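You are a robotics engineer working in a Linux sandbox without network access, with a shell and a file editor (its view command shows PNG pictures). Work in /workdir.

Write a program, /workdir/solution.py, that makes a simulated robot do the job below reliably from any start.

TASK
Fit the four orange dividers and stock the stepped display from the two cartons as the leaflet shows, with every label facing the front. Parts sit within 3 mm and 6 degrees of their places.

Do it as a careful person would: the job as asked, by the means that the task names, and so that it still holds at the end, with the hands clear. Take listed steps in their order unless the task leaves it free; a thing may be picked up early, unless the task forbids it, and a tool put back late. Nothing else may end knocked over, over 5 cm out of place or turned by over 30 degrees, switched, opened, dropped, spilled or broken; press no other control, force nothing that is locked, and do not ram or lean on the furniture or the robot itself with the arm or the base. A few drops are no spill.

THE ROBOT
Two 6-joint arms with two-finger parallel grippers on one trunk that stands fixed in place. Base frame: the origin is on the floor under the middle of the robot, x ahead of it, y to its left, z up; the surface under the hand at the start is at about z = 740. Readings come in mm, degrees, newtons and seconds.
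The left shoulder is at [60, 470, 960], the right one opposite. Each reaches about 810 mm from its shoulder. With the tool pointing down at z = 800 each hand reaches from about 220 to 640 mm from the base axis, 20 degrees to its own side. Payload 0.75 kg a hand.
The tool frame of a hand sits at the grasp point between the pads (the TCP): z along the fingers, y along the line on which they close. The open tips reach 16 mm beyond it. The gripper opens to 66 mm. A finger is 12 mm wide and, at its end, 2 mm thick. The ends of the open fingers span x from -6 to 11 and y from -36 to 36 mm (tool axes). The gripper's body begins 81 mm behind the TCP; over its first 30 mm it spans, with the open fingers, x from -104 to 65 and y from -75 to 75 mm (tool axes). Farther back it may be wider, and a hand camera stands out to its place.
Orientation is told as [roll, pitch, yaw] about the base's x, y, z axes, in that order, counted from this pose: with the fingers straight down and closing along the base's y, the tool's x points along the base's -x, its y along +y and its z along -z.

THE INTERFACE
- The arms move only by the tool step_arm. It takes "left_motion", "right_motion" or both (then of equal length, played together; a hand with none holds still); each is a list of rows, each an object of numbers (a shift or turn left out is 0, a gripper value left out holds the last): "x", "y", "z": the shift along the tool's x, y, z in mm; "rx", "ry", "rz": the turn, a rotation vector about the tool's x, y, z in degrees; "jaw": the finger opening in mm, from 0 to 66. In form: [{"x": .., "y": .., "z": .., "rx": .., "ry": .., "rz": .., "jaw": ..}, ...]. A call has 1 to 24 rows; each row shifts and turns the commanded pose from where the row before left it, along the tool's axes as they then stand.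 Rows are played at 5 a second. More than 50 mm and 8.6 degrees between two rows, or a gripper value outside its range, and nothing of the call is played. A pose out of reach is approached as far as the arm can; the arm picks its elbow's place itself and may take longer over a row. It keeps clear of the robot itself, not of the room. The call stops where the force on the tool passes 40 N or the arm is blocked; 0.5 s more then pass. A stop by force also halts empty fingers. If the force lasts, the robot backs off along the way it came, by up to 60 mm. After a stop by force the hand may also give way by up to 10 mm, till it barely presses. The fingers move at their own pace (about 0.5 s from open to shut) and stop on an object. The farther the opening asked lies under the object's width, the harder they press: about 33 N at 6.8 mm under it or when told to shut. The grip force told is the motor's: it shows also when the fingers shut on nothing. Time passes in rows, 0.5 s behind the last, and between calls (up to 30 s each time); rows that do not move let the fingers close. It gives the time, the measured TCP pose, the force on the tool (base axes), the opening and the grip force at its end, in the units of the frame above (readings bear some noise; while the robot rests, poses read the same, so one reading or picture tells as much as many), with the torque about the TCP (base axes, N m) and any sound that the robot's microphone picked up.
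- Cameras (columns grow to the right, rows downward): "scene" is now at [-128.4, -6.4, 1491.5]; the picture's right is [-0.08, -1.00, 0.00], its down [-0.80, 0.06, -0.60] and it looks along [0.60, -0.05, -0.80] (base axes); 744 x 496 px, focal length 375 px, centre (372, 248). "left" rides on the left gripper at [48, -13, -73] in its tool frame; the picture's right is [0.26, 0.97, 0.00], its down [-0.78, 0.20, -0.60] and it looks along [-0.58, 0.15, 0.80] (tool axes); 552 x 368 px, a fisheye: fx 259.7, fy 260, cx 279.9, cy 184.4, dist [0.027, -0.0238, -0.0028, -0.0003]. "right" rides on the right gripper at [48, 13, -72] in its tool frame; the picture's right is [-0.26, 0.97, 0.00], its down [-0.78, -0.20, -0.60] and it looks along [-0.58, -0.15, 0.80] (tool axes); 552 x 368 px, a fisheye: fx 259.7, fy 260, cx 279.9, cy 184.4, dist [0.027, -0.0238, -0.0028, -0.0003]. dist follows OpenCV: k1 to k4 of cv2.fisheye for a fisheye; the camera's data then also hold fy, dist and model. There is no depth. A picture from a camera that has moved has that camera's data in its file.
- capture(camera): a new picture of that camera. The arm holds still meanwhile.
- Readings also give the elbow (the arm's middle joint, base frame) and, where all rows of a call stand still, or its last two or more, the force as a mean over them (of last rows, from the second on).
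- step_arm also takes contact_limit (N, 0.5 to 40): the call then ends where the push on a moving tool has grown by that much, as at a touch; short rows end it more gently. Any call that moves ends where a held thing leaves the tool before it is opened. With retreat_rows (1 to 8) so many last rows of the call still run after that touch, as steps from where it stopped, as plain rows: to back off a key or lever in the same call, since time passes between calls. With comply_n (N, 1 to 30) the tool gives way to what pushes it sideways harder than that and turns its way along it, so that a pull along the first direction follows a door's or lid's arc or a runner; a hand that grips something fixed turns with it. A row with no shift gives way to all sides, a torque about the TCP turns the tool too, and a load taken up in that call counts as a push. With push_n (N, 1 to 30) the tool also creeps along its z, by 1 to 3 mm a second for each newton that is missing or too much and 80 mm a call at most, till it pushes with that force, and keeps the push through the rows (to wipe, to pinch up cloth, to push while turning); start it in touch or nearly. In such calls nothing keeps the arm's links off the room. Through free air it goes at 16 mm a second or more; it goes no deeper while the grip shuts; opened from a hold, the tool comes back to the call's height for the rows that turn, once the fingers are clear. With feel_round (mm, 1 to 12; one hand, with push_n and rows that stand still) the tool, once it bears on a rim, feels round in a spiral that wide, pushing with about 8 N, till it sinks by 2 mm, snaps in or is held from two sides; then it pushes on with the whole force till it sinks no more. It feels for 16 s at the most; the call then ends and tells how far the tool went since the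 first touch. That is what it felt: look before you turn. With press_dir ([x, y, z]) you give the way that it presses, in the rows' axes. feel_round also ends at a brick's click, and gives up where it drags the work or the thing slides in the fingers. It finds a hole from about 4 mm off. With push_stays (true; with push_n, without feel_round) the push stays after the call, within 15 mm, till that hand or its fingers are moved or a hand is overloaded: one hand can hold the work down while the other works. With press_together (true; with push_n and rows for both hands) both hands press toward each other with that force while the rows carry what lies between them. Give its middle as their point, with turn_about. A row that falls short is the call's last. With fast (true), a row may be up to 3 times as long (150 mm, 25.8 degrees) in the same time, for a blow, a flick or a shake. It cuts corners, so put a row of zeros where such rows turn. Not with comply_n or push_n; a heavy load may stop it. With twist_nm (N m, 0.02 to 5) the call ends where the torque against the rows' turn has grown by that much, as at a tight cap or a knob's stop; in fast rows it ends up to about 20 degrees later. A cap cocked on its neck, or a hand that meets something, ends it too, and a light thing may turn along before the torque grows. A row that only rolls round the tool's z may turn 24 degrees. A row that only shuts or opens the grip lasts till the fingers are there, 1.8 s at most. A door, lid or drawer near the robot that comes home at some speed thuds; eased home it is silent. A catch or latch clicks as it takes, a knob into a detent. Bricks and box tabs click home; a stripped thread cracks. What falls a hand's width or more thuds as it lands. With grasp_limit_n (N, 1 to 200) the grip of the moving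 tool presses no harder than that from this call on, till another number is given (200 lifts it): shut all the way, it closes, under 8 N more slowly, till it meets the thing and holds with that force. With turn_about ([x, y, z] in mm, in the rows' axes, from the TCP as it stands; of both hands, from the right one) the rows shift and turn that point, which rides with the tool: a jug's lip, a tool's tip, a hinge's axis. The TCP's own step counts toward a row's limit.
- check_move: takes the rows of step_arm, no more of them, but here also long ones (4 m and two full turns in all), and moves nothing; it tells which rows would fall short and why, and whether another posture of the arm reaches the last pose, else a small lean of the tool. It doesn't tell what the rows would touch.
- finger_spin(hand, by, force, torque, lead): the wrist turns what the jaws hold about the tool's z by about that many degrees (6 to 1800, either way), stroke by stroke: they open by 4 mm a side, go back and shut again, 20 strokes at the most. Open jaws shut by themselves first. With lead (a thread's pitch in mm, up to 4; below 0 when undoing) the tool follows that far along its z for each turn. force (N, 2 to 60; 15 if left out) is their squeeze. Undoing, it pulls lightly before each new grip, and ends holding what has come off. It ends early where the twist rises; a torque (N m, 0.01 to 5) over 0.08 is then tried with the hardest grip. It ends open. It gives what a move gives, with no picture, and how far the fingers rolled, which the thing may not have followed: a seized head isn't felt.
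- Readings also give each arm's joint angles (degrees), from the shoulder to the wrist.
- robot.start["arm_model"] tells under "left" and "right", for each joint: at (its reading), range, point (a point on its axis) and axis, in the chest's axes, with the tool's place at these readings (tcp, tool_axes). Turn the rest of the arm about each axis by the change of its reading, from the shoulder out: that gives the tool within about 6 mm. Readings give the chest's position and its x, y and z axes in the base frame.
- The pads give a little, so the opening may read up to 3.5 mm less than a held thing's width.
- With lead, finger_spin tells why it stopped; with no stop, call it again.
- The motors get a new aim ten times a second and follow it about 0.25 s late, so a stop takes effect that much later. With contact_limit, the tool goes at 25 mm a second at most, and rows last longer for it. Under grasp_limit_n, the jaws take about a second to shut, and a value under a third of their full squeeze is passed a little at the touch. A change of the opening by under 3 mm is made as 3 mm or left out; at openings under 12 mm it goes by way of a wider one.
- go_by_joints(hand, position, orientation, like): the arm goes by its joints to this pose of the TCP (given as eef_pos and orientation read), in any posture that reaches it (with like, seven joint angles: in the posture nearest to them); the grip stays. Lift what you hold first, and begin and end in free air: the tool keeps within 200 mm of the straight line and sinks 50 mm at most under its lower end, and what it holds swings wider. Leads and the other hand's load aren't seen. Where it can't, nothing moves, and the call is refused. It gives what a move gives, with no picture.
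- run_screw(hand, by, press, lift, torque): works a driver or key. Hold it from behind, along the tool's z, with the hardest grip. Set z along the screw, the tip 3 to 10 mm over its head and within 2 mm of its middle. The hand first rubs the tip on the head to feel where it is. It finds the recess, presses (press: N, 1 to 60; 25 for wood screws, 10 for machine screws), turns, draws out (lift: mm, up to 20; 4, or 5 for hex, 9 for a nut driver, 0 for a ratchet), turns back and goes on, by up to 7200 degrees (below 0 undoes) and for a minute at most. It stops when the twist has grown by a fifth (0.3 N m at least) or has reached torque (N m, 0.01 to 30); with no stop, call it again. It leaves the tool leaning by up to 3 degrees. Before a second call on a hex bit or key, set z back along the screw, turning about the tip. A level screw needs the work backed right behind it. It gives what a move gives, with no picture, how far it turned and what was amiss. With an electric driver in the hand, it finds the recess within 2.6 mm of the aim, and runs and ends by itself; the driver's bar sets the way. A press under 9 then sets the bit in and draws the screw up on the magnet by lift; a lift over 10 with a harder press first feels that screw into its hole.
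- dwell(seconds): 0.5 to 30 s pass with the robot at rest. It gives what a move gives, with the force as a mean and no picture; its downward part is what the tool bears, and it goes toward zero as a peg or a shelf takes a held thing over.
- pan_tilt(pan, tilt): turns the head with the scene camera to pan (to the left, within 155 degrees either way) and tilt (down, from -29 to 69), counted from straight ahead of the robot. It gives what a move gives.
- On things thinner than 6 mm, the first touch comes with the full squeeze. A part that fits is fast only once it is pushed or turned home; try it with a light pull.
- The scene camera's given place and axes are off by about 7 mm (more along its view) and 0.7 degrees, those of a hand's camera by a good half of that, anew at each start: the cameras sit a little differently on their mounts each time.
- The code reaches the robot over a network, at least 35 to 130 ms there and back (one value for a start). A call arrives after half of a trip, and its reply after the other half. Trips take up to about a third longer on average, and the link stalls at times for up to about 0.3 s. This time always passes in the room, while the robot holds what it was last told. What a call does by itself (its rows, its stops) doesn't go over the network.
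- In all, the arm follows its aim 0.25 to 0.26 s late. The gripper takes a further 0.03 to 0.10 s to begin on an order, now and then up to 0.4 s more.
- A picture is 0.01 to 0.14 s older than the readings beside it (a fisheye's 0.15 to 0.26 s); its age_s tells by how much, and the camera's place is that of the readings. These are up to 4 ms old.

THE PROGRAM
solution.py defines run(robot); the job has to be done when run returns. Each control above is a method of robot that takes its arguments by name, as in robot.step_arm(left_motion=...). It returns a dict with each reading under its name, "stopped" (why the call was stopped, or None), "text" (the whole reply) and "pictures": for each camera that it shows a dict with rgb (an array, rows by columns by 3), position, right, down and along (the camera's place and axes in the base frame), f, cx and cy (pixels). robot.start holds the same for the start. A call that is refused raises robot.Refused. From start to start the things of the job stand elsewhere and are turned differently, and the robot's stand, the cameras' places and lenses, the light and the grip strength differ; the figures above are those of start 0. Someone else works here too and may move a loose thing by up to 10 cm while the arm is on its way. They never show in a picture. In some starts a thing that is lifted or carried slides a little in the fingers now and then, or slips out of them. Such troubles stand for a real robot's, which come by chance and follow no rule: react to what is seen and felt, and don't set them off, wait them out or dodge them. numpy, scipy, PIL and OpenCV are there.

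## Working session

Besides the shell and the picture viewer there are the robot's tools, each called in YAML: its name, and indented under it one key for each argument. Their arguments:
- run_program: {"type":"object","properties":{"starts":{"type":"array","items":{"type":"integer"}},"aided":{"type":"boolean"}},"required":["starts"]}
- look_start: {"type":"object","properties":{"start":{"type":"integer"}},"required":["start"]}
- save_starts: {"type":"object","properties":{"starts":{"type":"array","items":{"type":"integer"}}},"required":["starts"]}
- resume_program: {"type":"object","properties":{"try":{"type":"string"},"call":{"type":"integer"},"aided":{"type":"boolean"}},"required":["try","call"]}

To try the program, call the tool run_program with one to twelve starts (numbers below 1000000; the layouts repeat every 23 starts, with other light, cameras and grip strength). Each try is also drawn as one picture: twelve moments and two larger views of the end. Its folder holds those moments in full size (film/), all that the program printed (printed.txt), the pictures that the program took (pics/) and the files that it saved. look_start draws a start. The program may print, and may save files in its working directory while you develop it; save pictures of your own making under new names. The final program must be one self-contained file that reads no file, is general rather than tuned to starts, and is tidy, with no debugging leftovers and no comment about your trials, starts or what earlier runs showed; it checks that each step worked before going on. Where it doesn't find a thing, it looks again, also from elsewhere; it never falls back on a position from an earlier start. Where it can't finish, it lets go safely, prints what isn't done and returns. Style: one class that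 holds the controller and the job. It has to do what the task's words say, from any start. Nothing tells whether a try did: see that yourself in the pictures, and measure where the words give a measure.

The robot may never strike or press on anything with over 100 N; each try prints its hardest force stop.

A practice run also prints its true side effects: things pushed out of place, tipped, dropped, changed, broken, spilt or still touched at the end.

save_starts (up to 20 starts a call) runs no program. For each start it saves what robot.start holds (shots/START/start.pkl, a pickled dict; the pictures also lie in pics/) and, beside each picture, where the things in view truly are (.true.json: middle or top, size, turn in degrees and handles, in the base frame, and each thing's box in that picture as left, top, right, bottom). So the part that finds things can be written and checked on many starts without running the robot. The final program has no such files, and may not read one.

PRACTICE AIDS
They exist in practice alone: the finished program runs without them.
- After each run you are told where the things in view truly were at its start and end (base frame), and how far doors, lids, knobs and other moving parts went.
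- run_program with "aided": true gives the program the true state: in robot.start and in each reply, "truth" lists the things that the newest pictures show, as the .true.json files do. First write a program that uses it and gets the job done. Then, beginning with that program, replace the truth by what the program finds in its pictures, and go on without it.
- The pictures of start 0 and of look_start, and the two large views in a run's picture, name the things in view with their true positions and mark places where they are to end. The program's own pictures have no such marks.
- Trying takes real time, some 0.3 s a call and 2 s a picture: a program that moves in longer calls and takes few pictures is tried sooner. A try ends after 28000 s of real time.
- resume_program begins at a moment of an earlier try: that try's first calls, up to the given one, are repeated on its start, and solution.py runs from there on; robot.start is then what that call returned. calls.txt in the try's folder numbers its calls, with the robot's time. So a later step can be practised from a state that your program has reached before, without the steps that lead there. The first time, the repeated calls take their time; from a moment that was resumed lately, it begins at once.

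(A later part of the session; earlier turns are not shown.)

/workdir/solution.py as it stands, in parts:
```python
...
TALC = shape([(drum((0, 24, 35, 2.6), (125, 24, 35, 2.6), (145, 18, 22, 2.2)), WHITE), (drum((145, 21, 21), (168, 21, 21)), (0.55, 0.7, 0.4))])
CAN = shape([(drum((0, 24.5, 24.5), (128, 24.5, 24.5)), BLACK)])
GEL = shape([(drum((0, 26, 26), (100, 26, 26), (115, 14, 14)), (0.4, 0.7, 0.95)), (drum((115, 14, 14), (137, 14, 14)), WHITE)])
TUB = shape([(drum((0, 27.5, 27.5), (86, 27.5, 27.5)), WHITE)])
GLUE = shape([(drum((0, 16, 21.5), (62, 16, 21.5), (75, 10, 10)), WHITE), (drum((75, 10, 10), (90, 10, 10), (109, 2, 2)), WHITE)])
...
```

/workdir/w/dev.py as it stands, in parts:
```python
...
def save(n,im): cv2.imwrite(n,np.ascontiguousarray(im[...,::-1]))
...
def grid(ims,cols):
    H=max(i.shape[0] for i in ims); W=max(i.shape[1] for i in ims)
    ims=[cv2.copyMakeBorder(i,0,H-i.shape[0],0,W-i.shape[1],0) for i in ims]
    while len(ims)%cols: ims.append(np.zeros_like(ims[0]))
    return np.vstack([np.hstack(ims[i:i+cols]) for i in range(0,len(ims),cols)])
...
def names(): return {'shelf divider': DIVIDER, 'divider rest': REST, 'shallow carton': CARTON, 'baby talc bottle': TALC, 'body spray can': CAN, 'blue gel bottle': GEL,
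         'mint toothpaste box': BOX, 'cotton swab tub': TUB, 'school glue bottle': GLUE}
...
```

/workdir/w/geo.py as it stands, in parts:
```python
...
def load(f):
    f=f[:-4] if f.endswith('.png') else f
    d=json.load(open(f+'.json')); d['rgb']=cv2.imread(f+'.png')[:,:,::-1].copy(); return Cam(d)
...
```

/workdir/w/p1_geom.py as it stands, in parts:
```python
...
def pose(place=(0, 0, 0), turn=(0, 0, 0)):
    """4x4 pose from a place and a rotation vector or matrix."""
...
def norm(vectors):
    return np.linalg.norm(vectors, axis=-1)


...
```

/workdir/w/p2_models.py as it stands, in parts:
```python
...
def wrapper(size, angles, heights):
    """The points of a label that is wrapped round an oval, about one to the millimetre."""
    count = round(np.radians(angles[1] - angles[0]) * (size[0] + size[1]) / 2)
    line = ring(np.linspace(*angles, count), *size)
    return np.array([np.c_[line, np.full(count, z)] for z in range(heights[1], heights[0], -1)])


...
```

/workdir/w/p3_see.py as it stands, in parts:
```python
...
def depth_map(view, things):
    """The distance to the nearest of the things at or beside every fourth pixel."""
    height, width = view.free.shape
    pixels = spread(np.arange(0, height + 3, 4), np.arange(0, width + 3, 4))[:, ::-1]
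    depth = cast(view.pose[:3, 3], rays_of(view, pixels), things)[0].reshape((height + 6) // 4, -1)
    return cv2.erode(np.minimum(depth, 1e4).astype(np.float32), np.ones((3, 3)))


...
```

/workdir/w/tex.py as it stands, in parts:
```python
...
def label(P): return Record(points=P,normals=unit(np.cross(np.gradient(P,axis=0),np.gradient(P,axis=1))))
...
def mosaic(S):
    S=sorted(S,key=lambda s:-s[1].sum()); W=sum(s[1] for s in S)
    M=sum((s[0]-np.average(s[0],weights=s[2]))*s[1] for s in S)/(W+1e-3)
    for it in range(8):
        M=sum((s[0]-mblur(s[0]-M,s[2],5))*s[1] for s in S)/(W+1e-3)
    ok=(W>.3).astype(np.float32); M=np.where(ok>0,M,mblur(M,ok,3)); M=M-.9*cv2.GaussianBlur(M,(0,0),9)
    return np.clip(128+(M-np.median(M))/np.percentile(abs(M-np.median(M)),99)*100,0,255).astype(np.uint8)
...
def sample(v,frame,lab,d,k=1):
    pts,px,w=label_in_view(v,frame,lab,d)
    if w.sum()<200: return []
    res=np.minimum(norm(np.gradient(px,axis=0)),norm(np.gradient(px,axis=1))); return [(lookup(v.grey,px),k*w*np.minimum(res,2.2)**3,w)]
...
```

View /workdir/w/a.png

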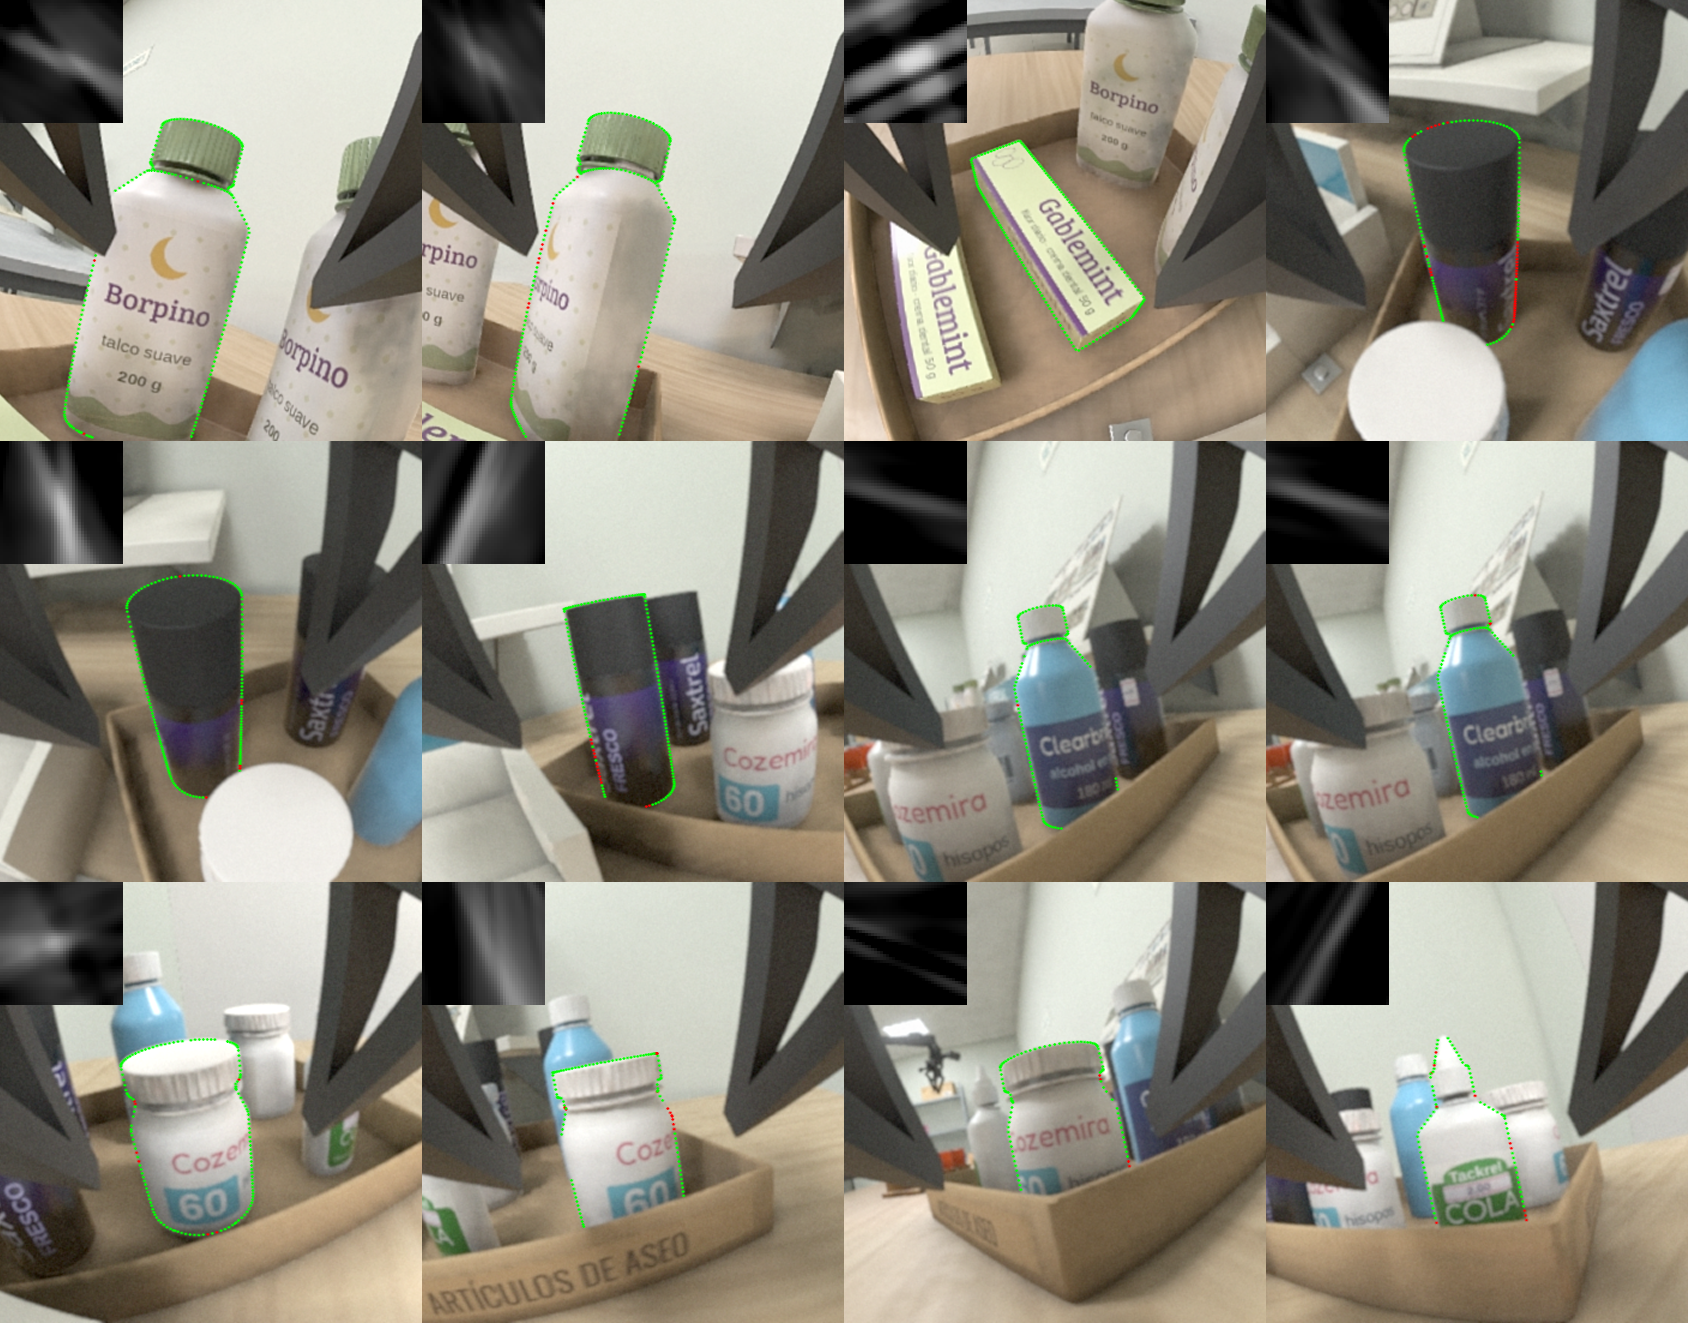

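```bash
cd /workdir/w; export OMP_NUM_THREADS=1 OPENBLAS_NUM_THREADS=1; cat > t2.py <<'E'
from tex import *
V,TH=pickle.load(open('prod.pkl','rb'))
for v in V:
    v.image=v.image.astype(np.float32); v.grey=np.log(cv2.GaussianBlur(v.image.mean(2),(0,0),.5)+15)
    for t in v.things: t.shape=names()[t.name]
out=[]
for form,P,k in ((TALC,wrapper((23.9,35,3.1),(-180,180),(4,124)),None),(CAN,wrapper((24.4,24.4),(-180,180),(4,90)),0),(CAN,wrapper((24.4,24.4),(-180,180),(4,90)),1),(GEL,wrapper((25.9,25.9),(-180,180),(4,90)),None),(TUB,wrapper((27.7,27.7),(-180,180),(4,58)),None),(GLUE,wrapper((16.2,21.6),(-180,180),(4,62)),None)):
    lab=label(P); S=[]
    for v in V:
        for j,t in enumerate([t for t in v.things if t.shape is form]):
            if k not in(None,j) or t.group!=v.group or norm(t.pose[:3,3]-v.pose[:3,3])>330: continue
            S+=sample(v,t.pose,lab,depth_map(v,[o for o in v.things if o is not t]+v.blockers+v.room))
    out.append(mosaic(S)*(sum(s[1] for s in S)>.05))
save('a.png',cv2.resize(grid([np.dstack([o]*3).astype(np.uint8) for o in out],3),None,fx=3,fy=3,interpolation=cv2.INTER_CUBIC))
E
python3 t2.py
```

```text
(no output)
```

View /workdir/w/a.png

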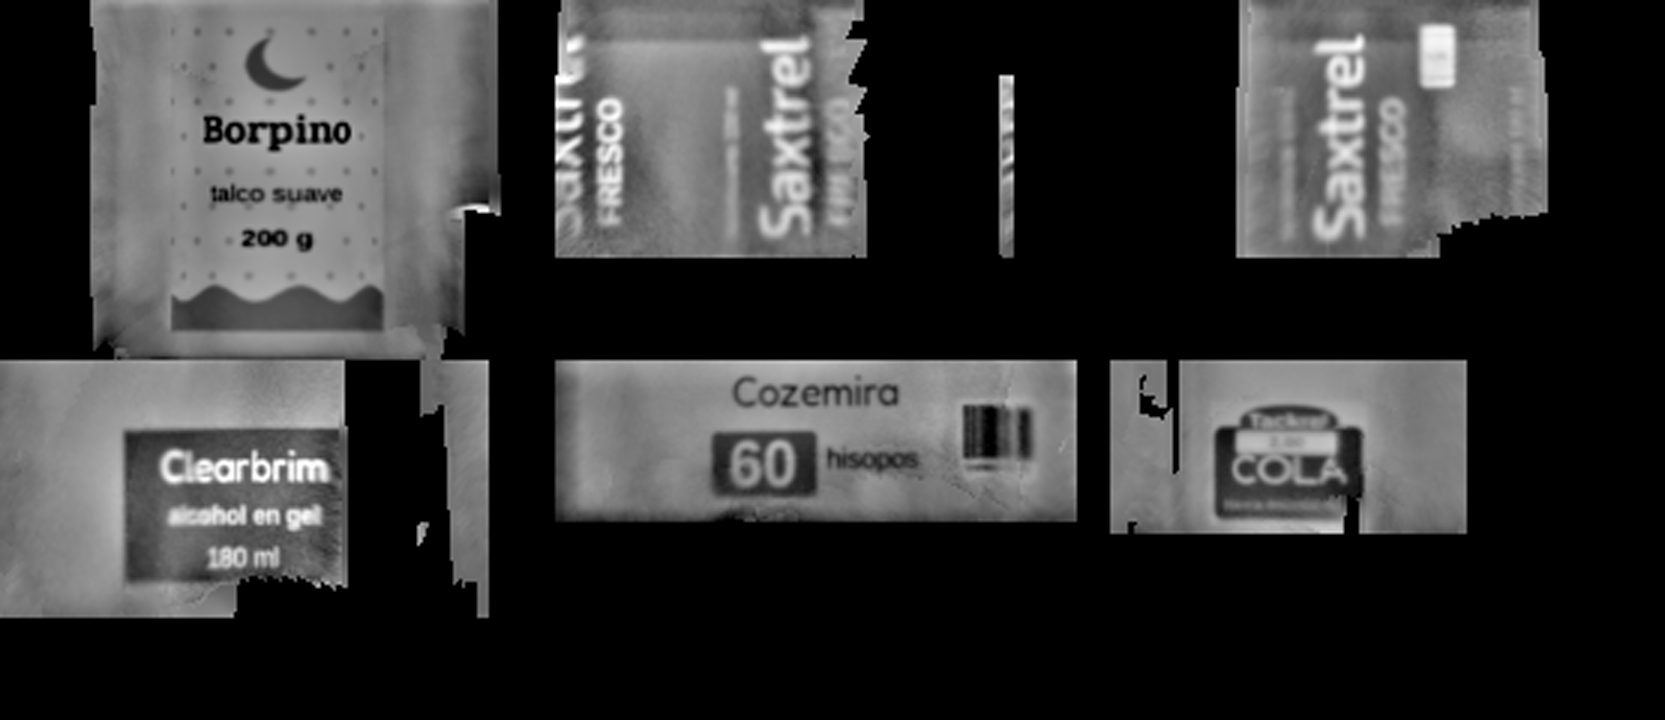

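```bash
cd /workdir/w; ls; cat p1_geom.py p2_models.py p2_tail.py
```

```text
a.png
armfit.py
b.png
ba2.pkl
ba4a.pkl
ba4b.pkl
ba4g1.6.pkl
ba4g2.2.pkl
base.py
cal.pkl
dba.py
dba2.py
dba3.py
dev.py
disp3.py
disp4.py
e1.py
e2.py
e3.py
e4.py
e5.py
fing.pkl
fing.py
fing2.py
geo.py
kin.py
l1.png
lay.pkl
lay.py
leaf.py
leaf2.py
lv096.png
lv101.png
lv105.png
m0.png
m12.png
m16.png
m4.png
m8.png
mask_left.npy
mask_right.npy
mk.sh
mo.py
mont.py
o.txt
o1.txt
p.png
p1_geom.py
p2_models.py
p2_sheet.py
p2_tail.py
p3_see.py
p4_fit.py
p5_arm.py
p7_robot.py
plot.py
poses005.pkl
prod.pkl
prod.py
rec.py
recal.pkl
recal.py
sfm.py
t.py
t2.py
tex.py
tr.py
zoom.py
import base64
from types import SimpleNamespace as Record

import cv2
import numpy as np
from scipy.sparse.csgraph import dijkstra
from scipy.spatial import ConvexHull
from scipy.spatial.transform import Rotation

# ------------------------------------------------------------------ poses (mm, degrees)

X, Y, Z = np.eye(3)


def pose(place=(0, 0, 0), turn=(0, 0, 0)):
    """4x4 pose from a place and a rotation vector or matrix."""
    turn = np.asarray(turn, float)
    out = np.eye(4)
    out[:3, :3] = turn if turn.ndim == 2 else cv2.Rodrigues(np.radians(turn))[0]
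    out[:3, 3] = place
    return out


def inverse(frame):
    return pose(-frame[:3, 3] @ frame[:3, :3], frame[:3, :3].T)


def carry(frame, points):
    return points @ frame[:3, :3].T + frame[:3, 3]


def shifted(frame, shift):
    return pose(frame[:3, 3] + shift, frame[:3, :3])


def nudged(frame, step, pivot=None):
    """The frame shifted by step[:3] and turned by step[3:] about the pivot, in world axes."""
    pivot = frame[:3, 3] if pivot is None else pivot
    return pose(pivot + step[:3], step[3:]) @ shifted(frame, -pivot)


def difference(start, goal):
    """The step for which nudged(start, step) is the goal."""
    turn = Rotation.from_matrix(goal[:3, :3] @ start[:3, :3].T).as_rotvec(degrees=True)
    return np.concatenate([goal[:3, 3] - start[:3, 3], turn])


def between(start, goal, share):
    return nudged(start, difference(start, goal) * share)


def heading(frame):
    return np.degrees(np.arctan2(frame[1, 0], frame[0, 0]))


def lean(frame):
    return np.degrees(np.arccos(np.clip(frame[2, 2], -1, 1)))


def wrapped(angle, period=360):
    return (angle + period / 2) % period - period / 2


def norm(vectors):
    return np.linalg.norm(vectors, axis=-1)


def unit(vectors):
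    return vectors / (norm(vectors)[..., None] + 1e-12)


# ------------------------------------------------------------------ shapes made of convex solids


def block(xs, ys, zs):
    return np.array([(x, y, z) for x in xs for y in ys for z in zs], float)


def ring(angles, deep, wide, squareness=2.0):
    """Points of an oval; angle 0 is its front, on the -x side."""
    c, s = np.cos(np.radians(angles)), np.sin(np.radians(angles))
    radius = (np.abs(c / deep) ** squareness + np.abs(s / wide) ** squareness) ** (-1 / squareness)
    return np.stack([-c * radius, -s * radius], -1)


def drum(*levels):
    """Corners of a round solid; each level is its height and the arguments of ring."""
    angles = np.arange(5, 360, 10)
    return np.vstack([np.c_[ring(angles, *size), np.full(len(angles), z)] for z, *size in levels])


def shape(parts, spacing=3.0, shaded=False):
    """Face planes and edge samples of convex solids, each given as (corners, colour).

    The outline of a shaded shape may look lighter or darker than what is behind it.
    """
    planes, samples = [], []
    for index, (corners, _) in enumerate(parts):
        hull = ConvexHull(corners)
        faces = hull.equations
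        planes.append(faces[np.unique(faces.round(3) + 0.0, axis=0, return_index=True)[1]])
        for face, (triangle, neighbours) in enumerate(zip(hull.simplices, hull.neighbors)):
            for opposite, other in enumerate(neighbours):
                a, b = corners[np.delete(triangle, opposite)]
                count = round(norm(b - a) / spacing + 0.3)
                if other > face and count and faces[face, :3] @ faces[other, :3] < 0.9995:
                    rest = np.r_[(b - a) / count, faces[face, :3], faces[other, :3], index]
                    points = a + np.outer((np.arange(count) + 0.5) / count, b - a)
                    samples.append(np.c_[points, np.tile(rest, (count, 1))])
    samples = np.vstack(samples)
    corners = np.vstack([part[0] for part in parts])
    low, high = corners.min(0), corners.max(0)
    return Record(parts=parts, planes=np.vstack(planes).astype(np.float32),
                  firsts=np.cumsum([0] + [len(p) for p in planes[:-1]]),
                  colours=np.array([part[1] for part in parts], float),
                  edge=samples[:, :3], along=samples[:, 3:6], sides=samples[:, 6:12].reshape(-1, 2, 3),
                  owner=samples[:, 12].astype(int), corners=corners, low=low, high=high,
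                  middle=(low + high) / 2, radius=norm(corners - (low + high) / 2).max(), shaded=shaded, labels=[])


def cast(origin, rays, things):
    """For each ray the distance to the first hit, the thing, its solid and its colour."""
    depth = np.full(len(rays), np.inf)
    which, solid = np.full((2, len(rays)), -1)
    colour = np.tile(WALL, (len(rays), 1))
    for index, thing in enumerate(things):
        form = thing.shape
        start, ways = carry(inverse(thing.pose), origin), rays @ thing.pose[:3, :3]
        ends = (np.array([form.low, form.high])[:, None] - start) / np.where(ways == 0, 1e-9, ways)
        near = np.flatnonzero(np.maximum(ends.min(0).max(1), 0) < ends.max(0).min(1) + 1)
        if not len(near):
            continue
        slope = ways[near].astype(np.float32) @ form.planes[:, :3].T
        slope[slope == 0] = 1e-9
        reach = -(form.planes @ np.r_[start, 1]).astype(np.float32) / slope
        enter = np.maximum.reduceat(np.where(slope < 0, reach, -np.inf), form.firsts, axis=1)
        leave = np.minimum.reduceat(np.where(slope > 0, reach, np.inf), form.firsts, axis=1)
        enter[(enter > leave) | (enter <= 0)] = np.inf
        first, distance = enter.argmin(1), enter.min(1)
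        closer = distance < depth[near]
        hit = near[closer]
        depth[hit], which[hit], solid[hit] = distance[closer], index, first[closer]
        colour[hit] = form.colours[first[closer]]
    return depth, which, solid, colour


def gaps(points, things, far=40.0):
    """How far each point is from the nearest of the things, up to far; negative inside."""
    gap = np.full(len(points), far)
    low, high = points.min(0) - far, points.max(0) + far
    for thing in things:
        form = thing.shape
        middle = carry(thing.pose, form.middle)
        if norm(middle - np.clip(middle, low, high)) > form.radius:
            continue
        local = (points - thing.pose[:3, 3]) @ thing.pose[:3, :3]
        outside = np.maximum(np.maximum(form.low - local, local - form.high), 0)
        near = np.flatnonzero(np.einsum('nk,nk->n', outside, outside) < far ** 2)
        if len(near):
            height = local[near].astype(np.float32) @ form.planes[:, :3].T + form.planes[:, 3]
            gap[near] = np.minimum(gap[near], np.maximum.reduceat(height, form.firsts, axis=1).min(1))
    return gap


# ------------------------------------------------------------------ what the things look like

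TABLE = 740.0
LENS_RADIUS, GAMMA = 272, 2.4
WHITE, WALL, WOOD, BLACK = (1, 1, 1), (0.82, 0.82, 0.78), (0.75, 0.62, 0.47), (0.17, 0.17, 0.17)
TEAL, YELLOW, SLATE = (0.22, 0.47, 0.52), (0.98, 0.92, 0.5), (0.42, 0.46, 0.5)
ORANGE, CARD, PALE = (0.85, 0.3, 0.15), (0.62, 0.46, 0.3), (0.93, 0.91, 0.9)
SAGE, BLUE, MINT = (0.5, 0.63, 0.38), (0.4, 0.7, 0.95), (0.85, 0.92, 0.6)

# Display frame: the middle of its front bottom edge, x into its depth, y to the left.
FRONT, BACK = (49.0, 10.9), (137.0, 44.9)
SLOTS = (32.0, -127.2)


def display_shape():
    inner = (-214.3, 214.3)
    parts = [(block(xs, inner, (0, top)), WHITE) for xs, top in (
        ((0, 9.4), 24.6), ((9.4, 88.2), FRONT[1]), ((88.2, 97.7), 58.6),
        ((97.7, 176.3), BACK[1]), ((176.3, 186), 118.9))]
    for ys in ((214.3, 223.9), (-223.9, -214.3)):
        parts += [(block((0, 88.2), ys, (0, 38.8)), WHITE), (block((88.2, 186), ys, (0, 73)), WHITE)]
    for x, low, high, inset in ((0, -0.8, 24.6, 2.6), (88.2, 45.3, 58.6, 0.9), (176.3, 78.1, 118.9, 0)):
        parts.append((block((x - 0.05, x), inner, (low, high)), TEAL))
        for y in (124.3, -47.1, -171.6) if inset else ():
            parts.append((block((x - 0.1, x - 0.05), (y - 19.2, y + 19.2), (low + inset, high - inset)), YELLOW))
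    for y in SLOTS:
        for (x, floor), top in ((FRONT, 24.2), (BACK, 58.5)):
            parts.append((block((x - 38.9, x + 38.9), (y - 6.5, y + 6.5), (floor, top)), SLATE))
            parts.append((block((x - 36, x + 36), (y - 3.9, y + 3.9), (top, top + 0.03)), BLACK))
    return shape(parts, 4)


def finger_shape(side):
    tip = np.array([(6.1, 0, 17.2), (-3.9, 0, 17.3), (5.6, 2, 18.2), (-6, 2, 17), (13, 7, -35), (16.2, 24.2, -33.6),
                    (-29.4, 7.1, -54), (-30, 26, -53), (1.6, 7.1, -53.2)])
    root = np.array([(x, y, z) for y in (8.1, 26.3) for x, z in (
        (12, -33), (20.6, -39.5), (24.5, -44.5), (25, -49.8), (16, -60), (12.5, -79.4), (-30, -80), (-33.8, -56.6))])
    return shape([(tip * [1, side, 1], BLACK), (root * [1, side, 1], BLACK)], 2)


def rest_shape():
    return shape([(block((-40, 40), (-95, 95), (0, 4)), CARD)]
                 + [(block((-38, 38), (y - 6, y + 6), (4, 24)), CARD) for y in (-75, -25, 25, 75)], 4)


def carton_shape():
    xs, ys = (-135, 135), (-100, 100)
    return shape([(block(xs, ys, (0, 4)), CARD)]
                 + [(block(wall, ys, (0, 35)), CARD) for wall in ((-135, -131), (131, 135))]
                 + [(block(xs, wall, (0, 35)), CARD) for wall in ((-100, -96), (96, 100))], 5)


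DISPLAY, REST, CARTON = display_shape(), rest_shape(), carton_shape()
DIVIDER = shape([(block((-34, 34), (-2, 2), (0, 48)), ORANGE)], 2)
FURNITURE = shape([(block((-320, 430), (-750, 750), (-30, 0)), WOOD), (block((245, 420), (-305, 305), (130, 155)), WHITE),
                   (block((270, 420), (-230, 230), (155, 500)), WHITE)], 100)
TALC = shape([(drum((3, 20, 34, 3.1), (6, 23.9, 35, 3.1), (125.3, 23.9, 35, 3.1), (140.2, 15.5, 22.9, 2.7)), PALE),
              (drum((140.2, 20, 20), (146.3, 20, 20)), SAGE), (drum((146.3, 22.1, 22.1), (166.6, 22.1, 22.1)), SAGE)], 2.5, True)
CAN = shape([(drum((2, 24.4, 24.4), (127.7, 24.4, 24.4)), BLACK)], 2.5, True)
GEL = shape([(drum((3, 25.9, 25.9), (91.9, 25.9, 25.9), (115.5, 12.7, 12.7)), BLUE),
             (drum((115.5, 12, 12), (119.3, 12, 12)), PALE), (drum((119.3, 14.9, 14.9), (136.1, 14.9, 14.9)), PALE)], 2.5, True)
TUB = shape([(drum((3, 25.6, 25.6), (6, 27.7, 27.7), (54.5, 27.7, 27.7), (68.2, 22.1, 22.1)), PALE),
             (drum((68.2, 23, 23), (73.9, 23, 23)), PALE), (drum((73.9, 25.5, 25.5), (85.5, 25.5, 25.5)), PALE)], 2.5, True)
GLUE = shape([(drum((2.2, 15, 19.2), (5, 16.2, 21.6), (64, 16.2, 21.6), (75.2, 8.9, 8.9)), PALE),
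              (drum((75.2, 9.7, 9.7), (91.1, 9.7, 9.7)), PALE),
              (drum((91.1, 7.9, 7.9), (96.5, 6.5, 6.5), (108.9, 2.3, 2.3)), PALE)], 2.5, True)
BOX = shape([(block((-19.9, 19.9), (-72.8, 72.8), (0, 4.3)), CARD), (block((-19.9, 19.9), (-72.8, 72.8), (4.3, 34)), MINT)], 2.5, True)
FINGERS = {side: finger_shape(side) for side in (1, -1)}
MOUNTS = {'left': pose((48, -13, -71.7), (-31.2, -24.02, 72.44)),
          'right': pose((48, 13, -71.7), (-25.76, -33.46, 100.77))}


def wrapper(size, angles, heights):
    """The points of a label that is wrapped round an oval, about one to the millimetre."""
    count = round(np.radians(angles[1] - angles[0]) * (size[0] + size[1]) / 2)
    line = ring(np.linspace(*angles, count), *size)
    return np.array([np.c_[line, np.full(count, z)] for z in range(heights[1], heights[0], -1)])


def panel(corner, down, rows):
    """The points of a flat label as wide as the toothpaste box."""
    return corner - Y * np.arange(142)[:, None] + down * np.arange(rows)[:, None, None]


LABEL_POINTS = ((TALC, wrapper((23.9, 35, 3.1), (-58, 58), (6, 120))), (CAN, wrapper((24.4, 24.4), (-75, 55), (7, 83))),
                (GEL, wrapper((25.9, 25.9), (-95, 95), (6, 76))), (TUB, wrapper((27.7, 27.7), (-85, 150), (8, 56))),
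                (GLUE, wrapper((16.2, 21.6), (-80, 80), (6, 52))),
                (BOX, panel((18.5, 70.5, 34), -X, 38)), (BOX, panel((-19.9, 70.5, 32.5), -Z, 30)))


def attach_labels():
    sheet = cv2.imdecode(np.frombuffer(base64.b64decode(LABEL_SHEET), np.uint8), cv2.IMREAD_GRAYSCALE)
    for form, points in LABEL_POINTS:
        rows, columns = points.shape[:2]
        normals = unit(np.cross(np.gradient(points, axis=0), np.gradient(points, axis=1)))
        form.labels.append(Record(points=points, normals=normals, ink=sheet[:rows, :columns] / 255))
        sheet = sheet[rows:]


attach_labels()
```

```bash
cd /workdir/w; cat p3_see.py p4_fit.py
```

```text
# ------------------------------------------------------------------ pictures


def make_view(picture, frame=None):
    """A picture with its lens and the pose of its camera."""
    if frame is None:
        axes = np.array([picture['right'], picture['down'], picture['along']]).T
        frame = pose(picture['position'], Rotation.from_matrix(axes).as_matrix())
    image = np.asarray(picture['rgb'], np.float32)
    view = Record(image=image, light=(image / 255) ** GAMMA, pose=frame, guess=frame, dist=picture.get('dist'), blockers=[],
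                  focal=np.array([picture['f'], picture.get('fy', picture['f'])]),
                  centre=np.array([picture['cx'], picture['cy']]), free=np.zeros(image.shape[:2], np.uint8))
    view.free[3:-3, 3:-3] = 1
    view.grey = np.log(cv2.GaussianBlur(image.mean(2), (0, 0), 0.6) + 15)
    if view.dist is not None:
        rows, columns = np.indices(view.free.shape)
        view.free[np.hypot(columns - view.centre[0], rows - view.centre[1]) > LENS_RADIUS] = 0
    return view


def bend(view, angle):
    return 1 + sum(k * angle ** (2 * n + 2) for n, k in enumerate(view.dist))


def project(view, points):
    local = (points - view.pose[:3, 3]) @ view.pose[:3, :3]
    if view.dist is None:
        return local[..., :2] / np.maximum(local[..., 2:], 1) * view.focal + view.centre
    off = norm(local[..., :2]) + 1e-9
    angle = np.minimum(np.arctan2(off, local[..., 2]), 1.45)
    return local[..., :2] * (angle * bend(view, angle) / off)[..., None] * view.focal + view.centre


def rays_of(view, pixels):
    flat = (pixels - view.centre) / view.focal
    if view.dist is not None:
        angle = off = norm(flat) + 1e-9
        for _ in range(5):
            angle = np.minimum(off / bend(view, angle), 1.45)
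        flat = flat * (np.tan(angle) / off)[..., None]
    return unit(np.concatenate([flat, np.ones_like(flat[..., :1])], -1)) @ view.pose[:3, :3].T


def lookup(image, pixels, method=cv2.INTER_LINEAR):
    """The image's values at any array of pixels; zero outside of it."""
    flat = np.asarray(pixels, np.float32).reshape(-1, 2)
    padded = np.resize(flat, (len(flat) // 1024 + 1, 1024, 2))
    values = cv2.remap(image, padded, None, method).reshape(-1, *image.shape[2:])
    return values[:len(flat)].reshape(*pixels.shape[:-1], *image.shape[2:])


def is_free(view, pixels):
    return lookup(view.free, pixels, cv2.INTER_NEAREST) > 0


def pixel_rates(view, points, pivot):
    """How the points' pixels move with each of the six numbers of a nudge: (points, 2, 6)."""
    base = project(view, points)
    shift = np.stack([project(view, points + 0.05 * axis) - base for axis in (X, Y, Z)], -1) / 0.05
    return np.concatenate([shift, np.radians(np.cross((points - pivot)[:, None], shift))], -1)


def outline(view, thing, others):
    """The samples of the thing's edges that should show as a change of colour."""
    form, eye = thing.shape, view.pose[:3, 3]
    facing = np.einsum('nsk,nk->ns', form.sides, carry(inverse(thing.pose), eye) - form.edge) > 0
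    index = np.flatnonzero(facing[:, 0] != facing[:, 1])
    index = index[is_free(view, project(view, carry(thing.pose, form.edge[index])))]
    if not len(index):
        return Record(index=index)

    def moved(by):
        return project(view, carry(thing.pose, form.edge[index] + by))

    pixels = moved(0)
    along = (moved(0.1 * form.along[index]) - pixels) * 10
    normals = unit(along[:, ::-1] * [-1, 1])
    normals *= np.sign(((moved(0.1 * form.sides[index].sum(1)) - pixels) * normals).sum(1))[:, None]
    probes = pixels + np.array([-2, -0.3, 0.3, 2])[:, None, None] * normals
    _, which, solid, colour = cast(eye, rays_of(view, probes.reshape(-1, 2)), [thing] + others)
    which, solid, colour = which.reshape(4, -1), solid.reshape(4, -1), colour.reshape(4, -1, 3)
    distinct = (norm(colour[2] - colour[1]) > 0.15) | (form.shaded & (which[2] != 0))
    keep = ((which[1] == 0) & (solid[1] == form.owner[index]) & distinct
            & (norm(colour[0] - colour[1]) < 0.15) & (norm(colour[3] - colour[2]) < 0.15))
    return Record(index=index[keep], normals=normals[keep], inside=colour[1, keep], outside=colour[2, keep],
                  length=np.minimum(norm(along[keep]), 6), shaded=form.shaded)


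def find_edges(view, pixels, marks, reach):
    """Looks along the marks' normals for their change of colour: offsets in pixels, and which were found."""
    steps = np.arange(-reach - 1.5, reach + 1.6, 0.5)
    sideways = np.array([-1.2, 0, 1.2])[:, None, None, None] * (marks.normals[:, ::-1] * [-1, 1])[:, None]
    probes = pixels[:, None] + steps[:, None] * marks.normals[:, None] + sideways
    profile = lookup(view.light, probes, cv2.INTER_CUBIC).mean(0)
    rise = (profile[:, 4:] + 2 * profile[:, 3:-1] - 2 * profile[:, 1:-3] - profile[:, :-4]) / 4
    change = marks.outside ** GAMMA - marks.inside ** GAMMA
    expected = norm(change) / norm(marks.outside ** GAMMA + marks.inside ** GAMMA)
    slope = np.einsum('nsc,nc->ns', rise, unit(change))
    if marks.shaded:
        trust = np.minimum(expected, 0.6)[:, None]
        slope, expected = trust * slope + (1 - trust) * norm(rise), expected / 2
    steps, light = steps[3:-3], norm(profile[:, 3:-3]) + 0.01
    peaks = (slope[:, 1:-1] >= slope[:, :-2]) & (slope[:, 1:-1] >= slope[:, 2:])
    best = (peaks * slope[:, 1:-1] / light ** 0.6 * np.exp(-0.5 * (steps / reach) ** 2)).argmax(1)
    rows = np.arange(len(best))
    before, peak, after = (slope[rows, best + k] for k in range(3))
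    offsets = steps[best] + np.clip(0.25 * (before - after) / (before - 2 * peak + after - 1e-12), -0.5, 0.5)
    return offsets, peaks[rows, best] & (peak / light[rows, best] > np.maximum(0.045, 0.13 * expected))


def spread(*spans):
    """Every combination of the given values, one in each row."""
    return np.stack(np.meshgrid(*spans, indexing='ij'), -1).reshape(-1, len(spans))


def edge_scores(view, thing, others, options, blur):
    """How well the thing's outline meets the picture's edges at each of many poses near its own."""
    marks = outline(view, thing, others)
    if not len(marks.index):
        return np.zeros(len(options))
    few = slice(None, None, len(marks.index) // 250 + 1)
    pixels = project(view, thing.shape.edge[marks.index[few]] @ options[:, :3, :3].transpose(0, 2, 1) + options[:, None, :3, 3])
    image = np.log(cv2.GaussianBlur(view.image, (0, 0), blur) + 12)
    step = lookup(image, pixels + blur * marks.normals[few]) - lookup(image, pixels - blur * marks.normals[few])
    change = np.log((marks.outside + 0.06) / (marks.inside + 0.06))[few]
    agreement = np.tanh(4 * np.einsum('mnc,nc->mn', step, change) / (norm(change) ** 2 + 0.3)) * is_free(view, pixels)
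    return agreement @ marks.length[few] / marks.length[few].sum()


def depth_map(view, things):
    """The distance to the nearest of the things at or beside every fourth pixel."""
    height, width = view.free.shape
    pixels = spread(np.arange(0, height + 3, 4), np.arange(0, width + 3, 4))[:, ::-1]
    depth = cast(view.pose[:3, 3], rays_of(view, pixels), things)[0].reshape((height + 6) // 4, -1)
    return cv2.erode(np.minimum(depth, 1e4).astype(np.float32), np.ones((3, 3)))


def label_in_view(view, frame, label, depth):
    """The label's points, their pixels and how well each is seen."""
    points = carry(frame, label.points)
    pixels, sight = project(view, points), view.pose[:3, 3] - points
    facing = (label.normals @ frame[:3, :3].T * unit(sight)).sum(-1)
    clear = is_free(view, pixels) & (lookup(depth, pixels / 4, cv2.INTER_NEAREST) > norm(sight) - 3)
    return points, pixels, (np.clip((facing - 0.2) / 0.25, 0, 1) * clear).astype(np.float32)


def band(layers, weight, blur):
    """The layers without their grain and without their shading."""
    stack = np.dstack([layers * weight[..., None], weight + 1e-4]).astype(np.float32)
    fine, broad = (cv2.GaussianBlur(stack, (0, 0), sigma) for sigma in (blur, 3.5 + blur))
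    return fine[..., :-1] / fine[..., -1:] - broad[..., :-1] / broad[..., -1:]


# ------------------------------------------------------------------ fitting poses to pictures


def firmness(*spreads):
    """The information matrix of a nudge whose six numbers have these standard deviations."""
    return np.diag(1 / np.square(spreads))


def edge_evidence(view, thing, marks, reach):
    """Normal equations for a nudge of the thing that brings its edges onto those in the picture."""
    points = carry(thing.pose, thing.shape.edge[marks.index])
    offsets, found = find_edges(view, project(view, points), marks, reach)
    rates = np.einsum('nk,nkj->nj', marks.normals, pixel_rates(view, points, thing.pose[:3, 3]))
    scale = max(0.45, reach / 4)
    agreement = found / (1 + (offsets / scale) ** 2) ** 2
    weights = agreement * marks.length / 25 / scale ** 2
    return rates.T @ (rates * weights[:, None]), rates.T @ (weights * offsets), agreement @ marks.length, marks.length.sum()


def likeness(ink, seen, weight):
    """The correlation of a label with what is seen of it, and the ratio of their strengths."""
    ink_power, seen_power = (weight * ink ** 2).sum() + 1e-6, (weight * seen ** 2).sum() + 1e-6
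    return (weight * ink * seen).sum() / np.sqrt(ink_power * seen_power), np.sqrt(seen_power / ink_power), ink_power


def label_score(view, frame, form, depth, blur=1.3):
    """How surely the labels show at this pose: correlation, less for a scrap of a label."""
    best = 0
    for label in form.labels:
        _, pixels, weight = label_in_view(view, frame, label, depth)
        if weight.sum() > 150:
            ink, seen = np.moveaxis(band(np.dstack([label.ink, lookup(view.grey, pixels)]), weight, blur), -1, 0)
            correlation, _, power = likeness(ink, seen, weight)
            best = max(best, correlation * power / (power + 1))
    return best


def label_evidence(view, thing, depth, reach):
    """Normal equations for a nudge of the thing that brings its labels onto those in the picture."""
    matrix, vector, blur = np.zeros((6, 6)), np.zeros(6), max(0.8, reach / 4)
    for label in thing.shape.labels:
        points, pixels, weight = label_in_view(view, thing.pose, label, depth)
        if weight.sum() < 150:
            continue
        slope = np.dstack([lookup(view.grey, pixels + step) - lookup(view.grey, pixels - step) for step in np.eye(2) / 2])
        rates = pixel_rates(view, points.reshape(-1, 3), thing.pose[:3, 3]).reshape(*slope.shape, 6)
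        layers = np.dstack([label.ink, lookup(view.grey, pixels), np.einsum('hwk,hwkj->hwj', slope, rates)])
        layers, weight = band(layers, weight, blur).reshape(-1, 8), weight.ravel()
        correlation, gain, _ = likeness(layers[:, 0], layers[:, 1], weight)
        if correlation > 0.35:
            misses, rates = gain * layers[:, 0] - layers[:, 1], layers[:, 2:]
            noise = np.average(misses ** 2, weights=weight)
            weight = weight / (1 + misses ** 2 / (9 * noise)) / (noise * 250 * blur ** 2)
            matrix += rates.T @ (rates * weight[:, None])
            vector += rates.T @ (weight * misses)
    return matrix, vector


def as_camera_nudge(view, thing):
    """The nudge of the thing that looks the same as a nudge of the camera: 6x6."""
    out = -np.eye(6)
    out[:3, 3:] = np.radians(np.cross(np.eye(3), view.pose[:3, 3] - thing.pose[:3, 3])).T
    return out


def around(thing, view, scenery):
    return [other for other in scenery + view.blockers if other is not thing]


def fit(views, shown, loose, scenery, reaches, labels=True):
    """Moves the cameras and the loose things until the shown things match the pictures.

    Each of them is tied to its .guess by its .firm. The shown things get a .match from 0 to 1.
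    """
    movers = views + loose
    pairs = [Record(view=view, thing=thing) for thing in shown for view in views]
    for pair in pairs:
        pair.others = around(pair.thing, pair.view, scenery)
        pair.depth = depth_map(pair.view, pair.others) if labels and pair.thing.shape.labels else None
    for turn, reach in enumerate(reaches):
        matrix, vector = np.zeros((6 * len(movers),) * 2), np.zeros(6 * len(movers))
        for thing in shown:
            thing.agreed = thing.seen = 0
        for pair in pairs:
            view, thing = pair.view, pair.thing
            if turn == 0 or reach != reaches[turn - 1] or thing.shape.shaded:
                pair.marks = outline(view, thing, pair.others)
            if not len(pair.marks.index):
                continue
            normal, right, agreed, seen = edge_evidence(view, thing, pair.marks, reach)
            thing.agreed, thing.seen = thing.agreed + agreed, thing.seen + seen
            if pair.depth is not None:
                more = label_evidence(view, thing, pair.depth, reach)
                normal, right = normal + more[0], right + more[1]
            link = np.hstack([as_camera_nudge(view, thing) * (mover is view) + np.eye(6) * (mover is thing)
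                              for mover in movers])
            matrix += link.T @ normal @ link
            vector += link.T @ right
        spans = [slice(6 * place, 6 * place + 6) for place in range(len(movers))]
        for mover, span in zip(movers, spans):
            mover.evidence = matrix[span, span].copy()
            matrix[span, span] += mover.firm
            vector[span] += mover.firm @ difference(mover.pose, mover.guess)
        doubt = np.linalg.inv(matrix)
        for mover, span in zip(movers, spans):
            mover.pose, mover.doubt = nudged(mover.pose, doubt[span] @ vector), doubt[span, span]
    for thing in shown:
        thing.match = thing.agreed / (thing.seen + 20)


def turned(frame, angle):
    return frame @ pose(turn=Z * angle)


def locate(view, thing, scenery, span, turns):
    """Finds a standing thing within span of where it is thought to be; turns are the headings to try for its label."""
    others = around(thing, view, scenery)
    shifts = spread(*[np.linspace(-span, span, 17)] * 2, (-2, 0, 2))
    options = np.array([shifted(thing.pose, shift) for shift in shifts])
    thing.pose = options[edge_scores(view, thing, others, options, 2.5).argmax()]
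    thing.guess = shifted(thing.pose, Z * (thing.guess[2, 3] - thing.pose[2, 3]))
    thing.firm = firmness(5, 5, 1.5, 0.2, 0.2, 15)
    fit([view], [thing], [thing], scenery, (7, 7, 5, 4, 3), labels=False)
    depth = depth_map(view, others)
    if thing.shape.labels:
        turn = max(turns, key=lambda turn: label_score(view, turned(thing.pose, turn), thing.shape, depth, 1.8))
        thing.pose, thing.guess = turned(thing.pose, turn), turned(thing.guess, turn)
    fit([view], [thing], [thing], scenery, (6, 6, 4, 3, 3, 2, 2))
    thing.label = label_score(view, thing.pose, thing.shape, depth)


def likely_displays(view, options):
    """Of many poses of the display, three apart whose teal strips lie best on teal in the picture."""
    red, green, blue = np.moveaxis(cv2.GaussianBlur(view.image, (0, 0), 0.7) + 6, -1, 0)
    teal = np.clip((np.log(np.minimum(green, 1.1 * blue) / red) - 0.1) / 0.3, 0, 1) * view.free
    teal = cv2.GaussianBlur(teal, (0, 0), 1 if view.dist is None else 3)
    ys = np.r_[np.linspace(-205, 205, 24), -235, -222, 222, 235]
    points = np.array([(x, y, z) for x, z in ((0, 6), (0, 18), (88.6, 52), (176.9, 84), (176.9, 112)) for y in ys])
    pixels = project(view, points @ options[:, :3, :3].transpose(0, 2, 1) + options[:, None, :3, 3])
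    scores = lookup(teal, pixels) @ np.where(np.abs(points[:, 1]) < 214, 1, -1)
    chosen = []
    for _ in range(3):
        chosen.append(scores.argmax())
        scores[norm(pixels - pixels[chosen[-1]]).mean(1) < 8] = -np.inf
    return options[chosen]
```

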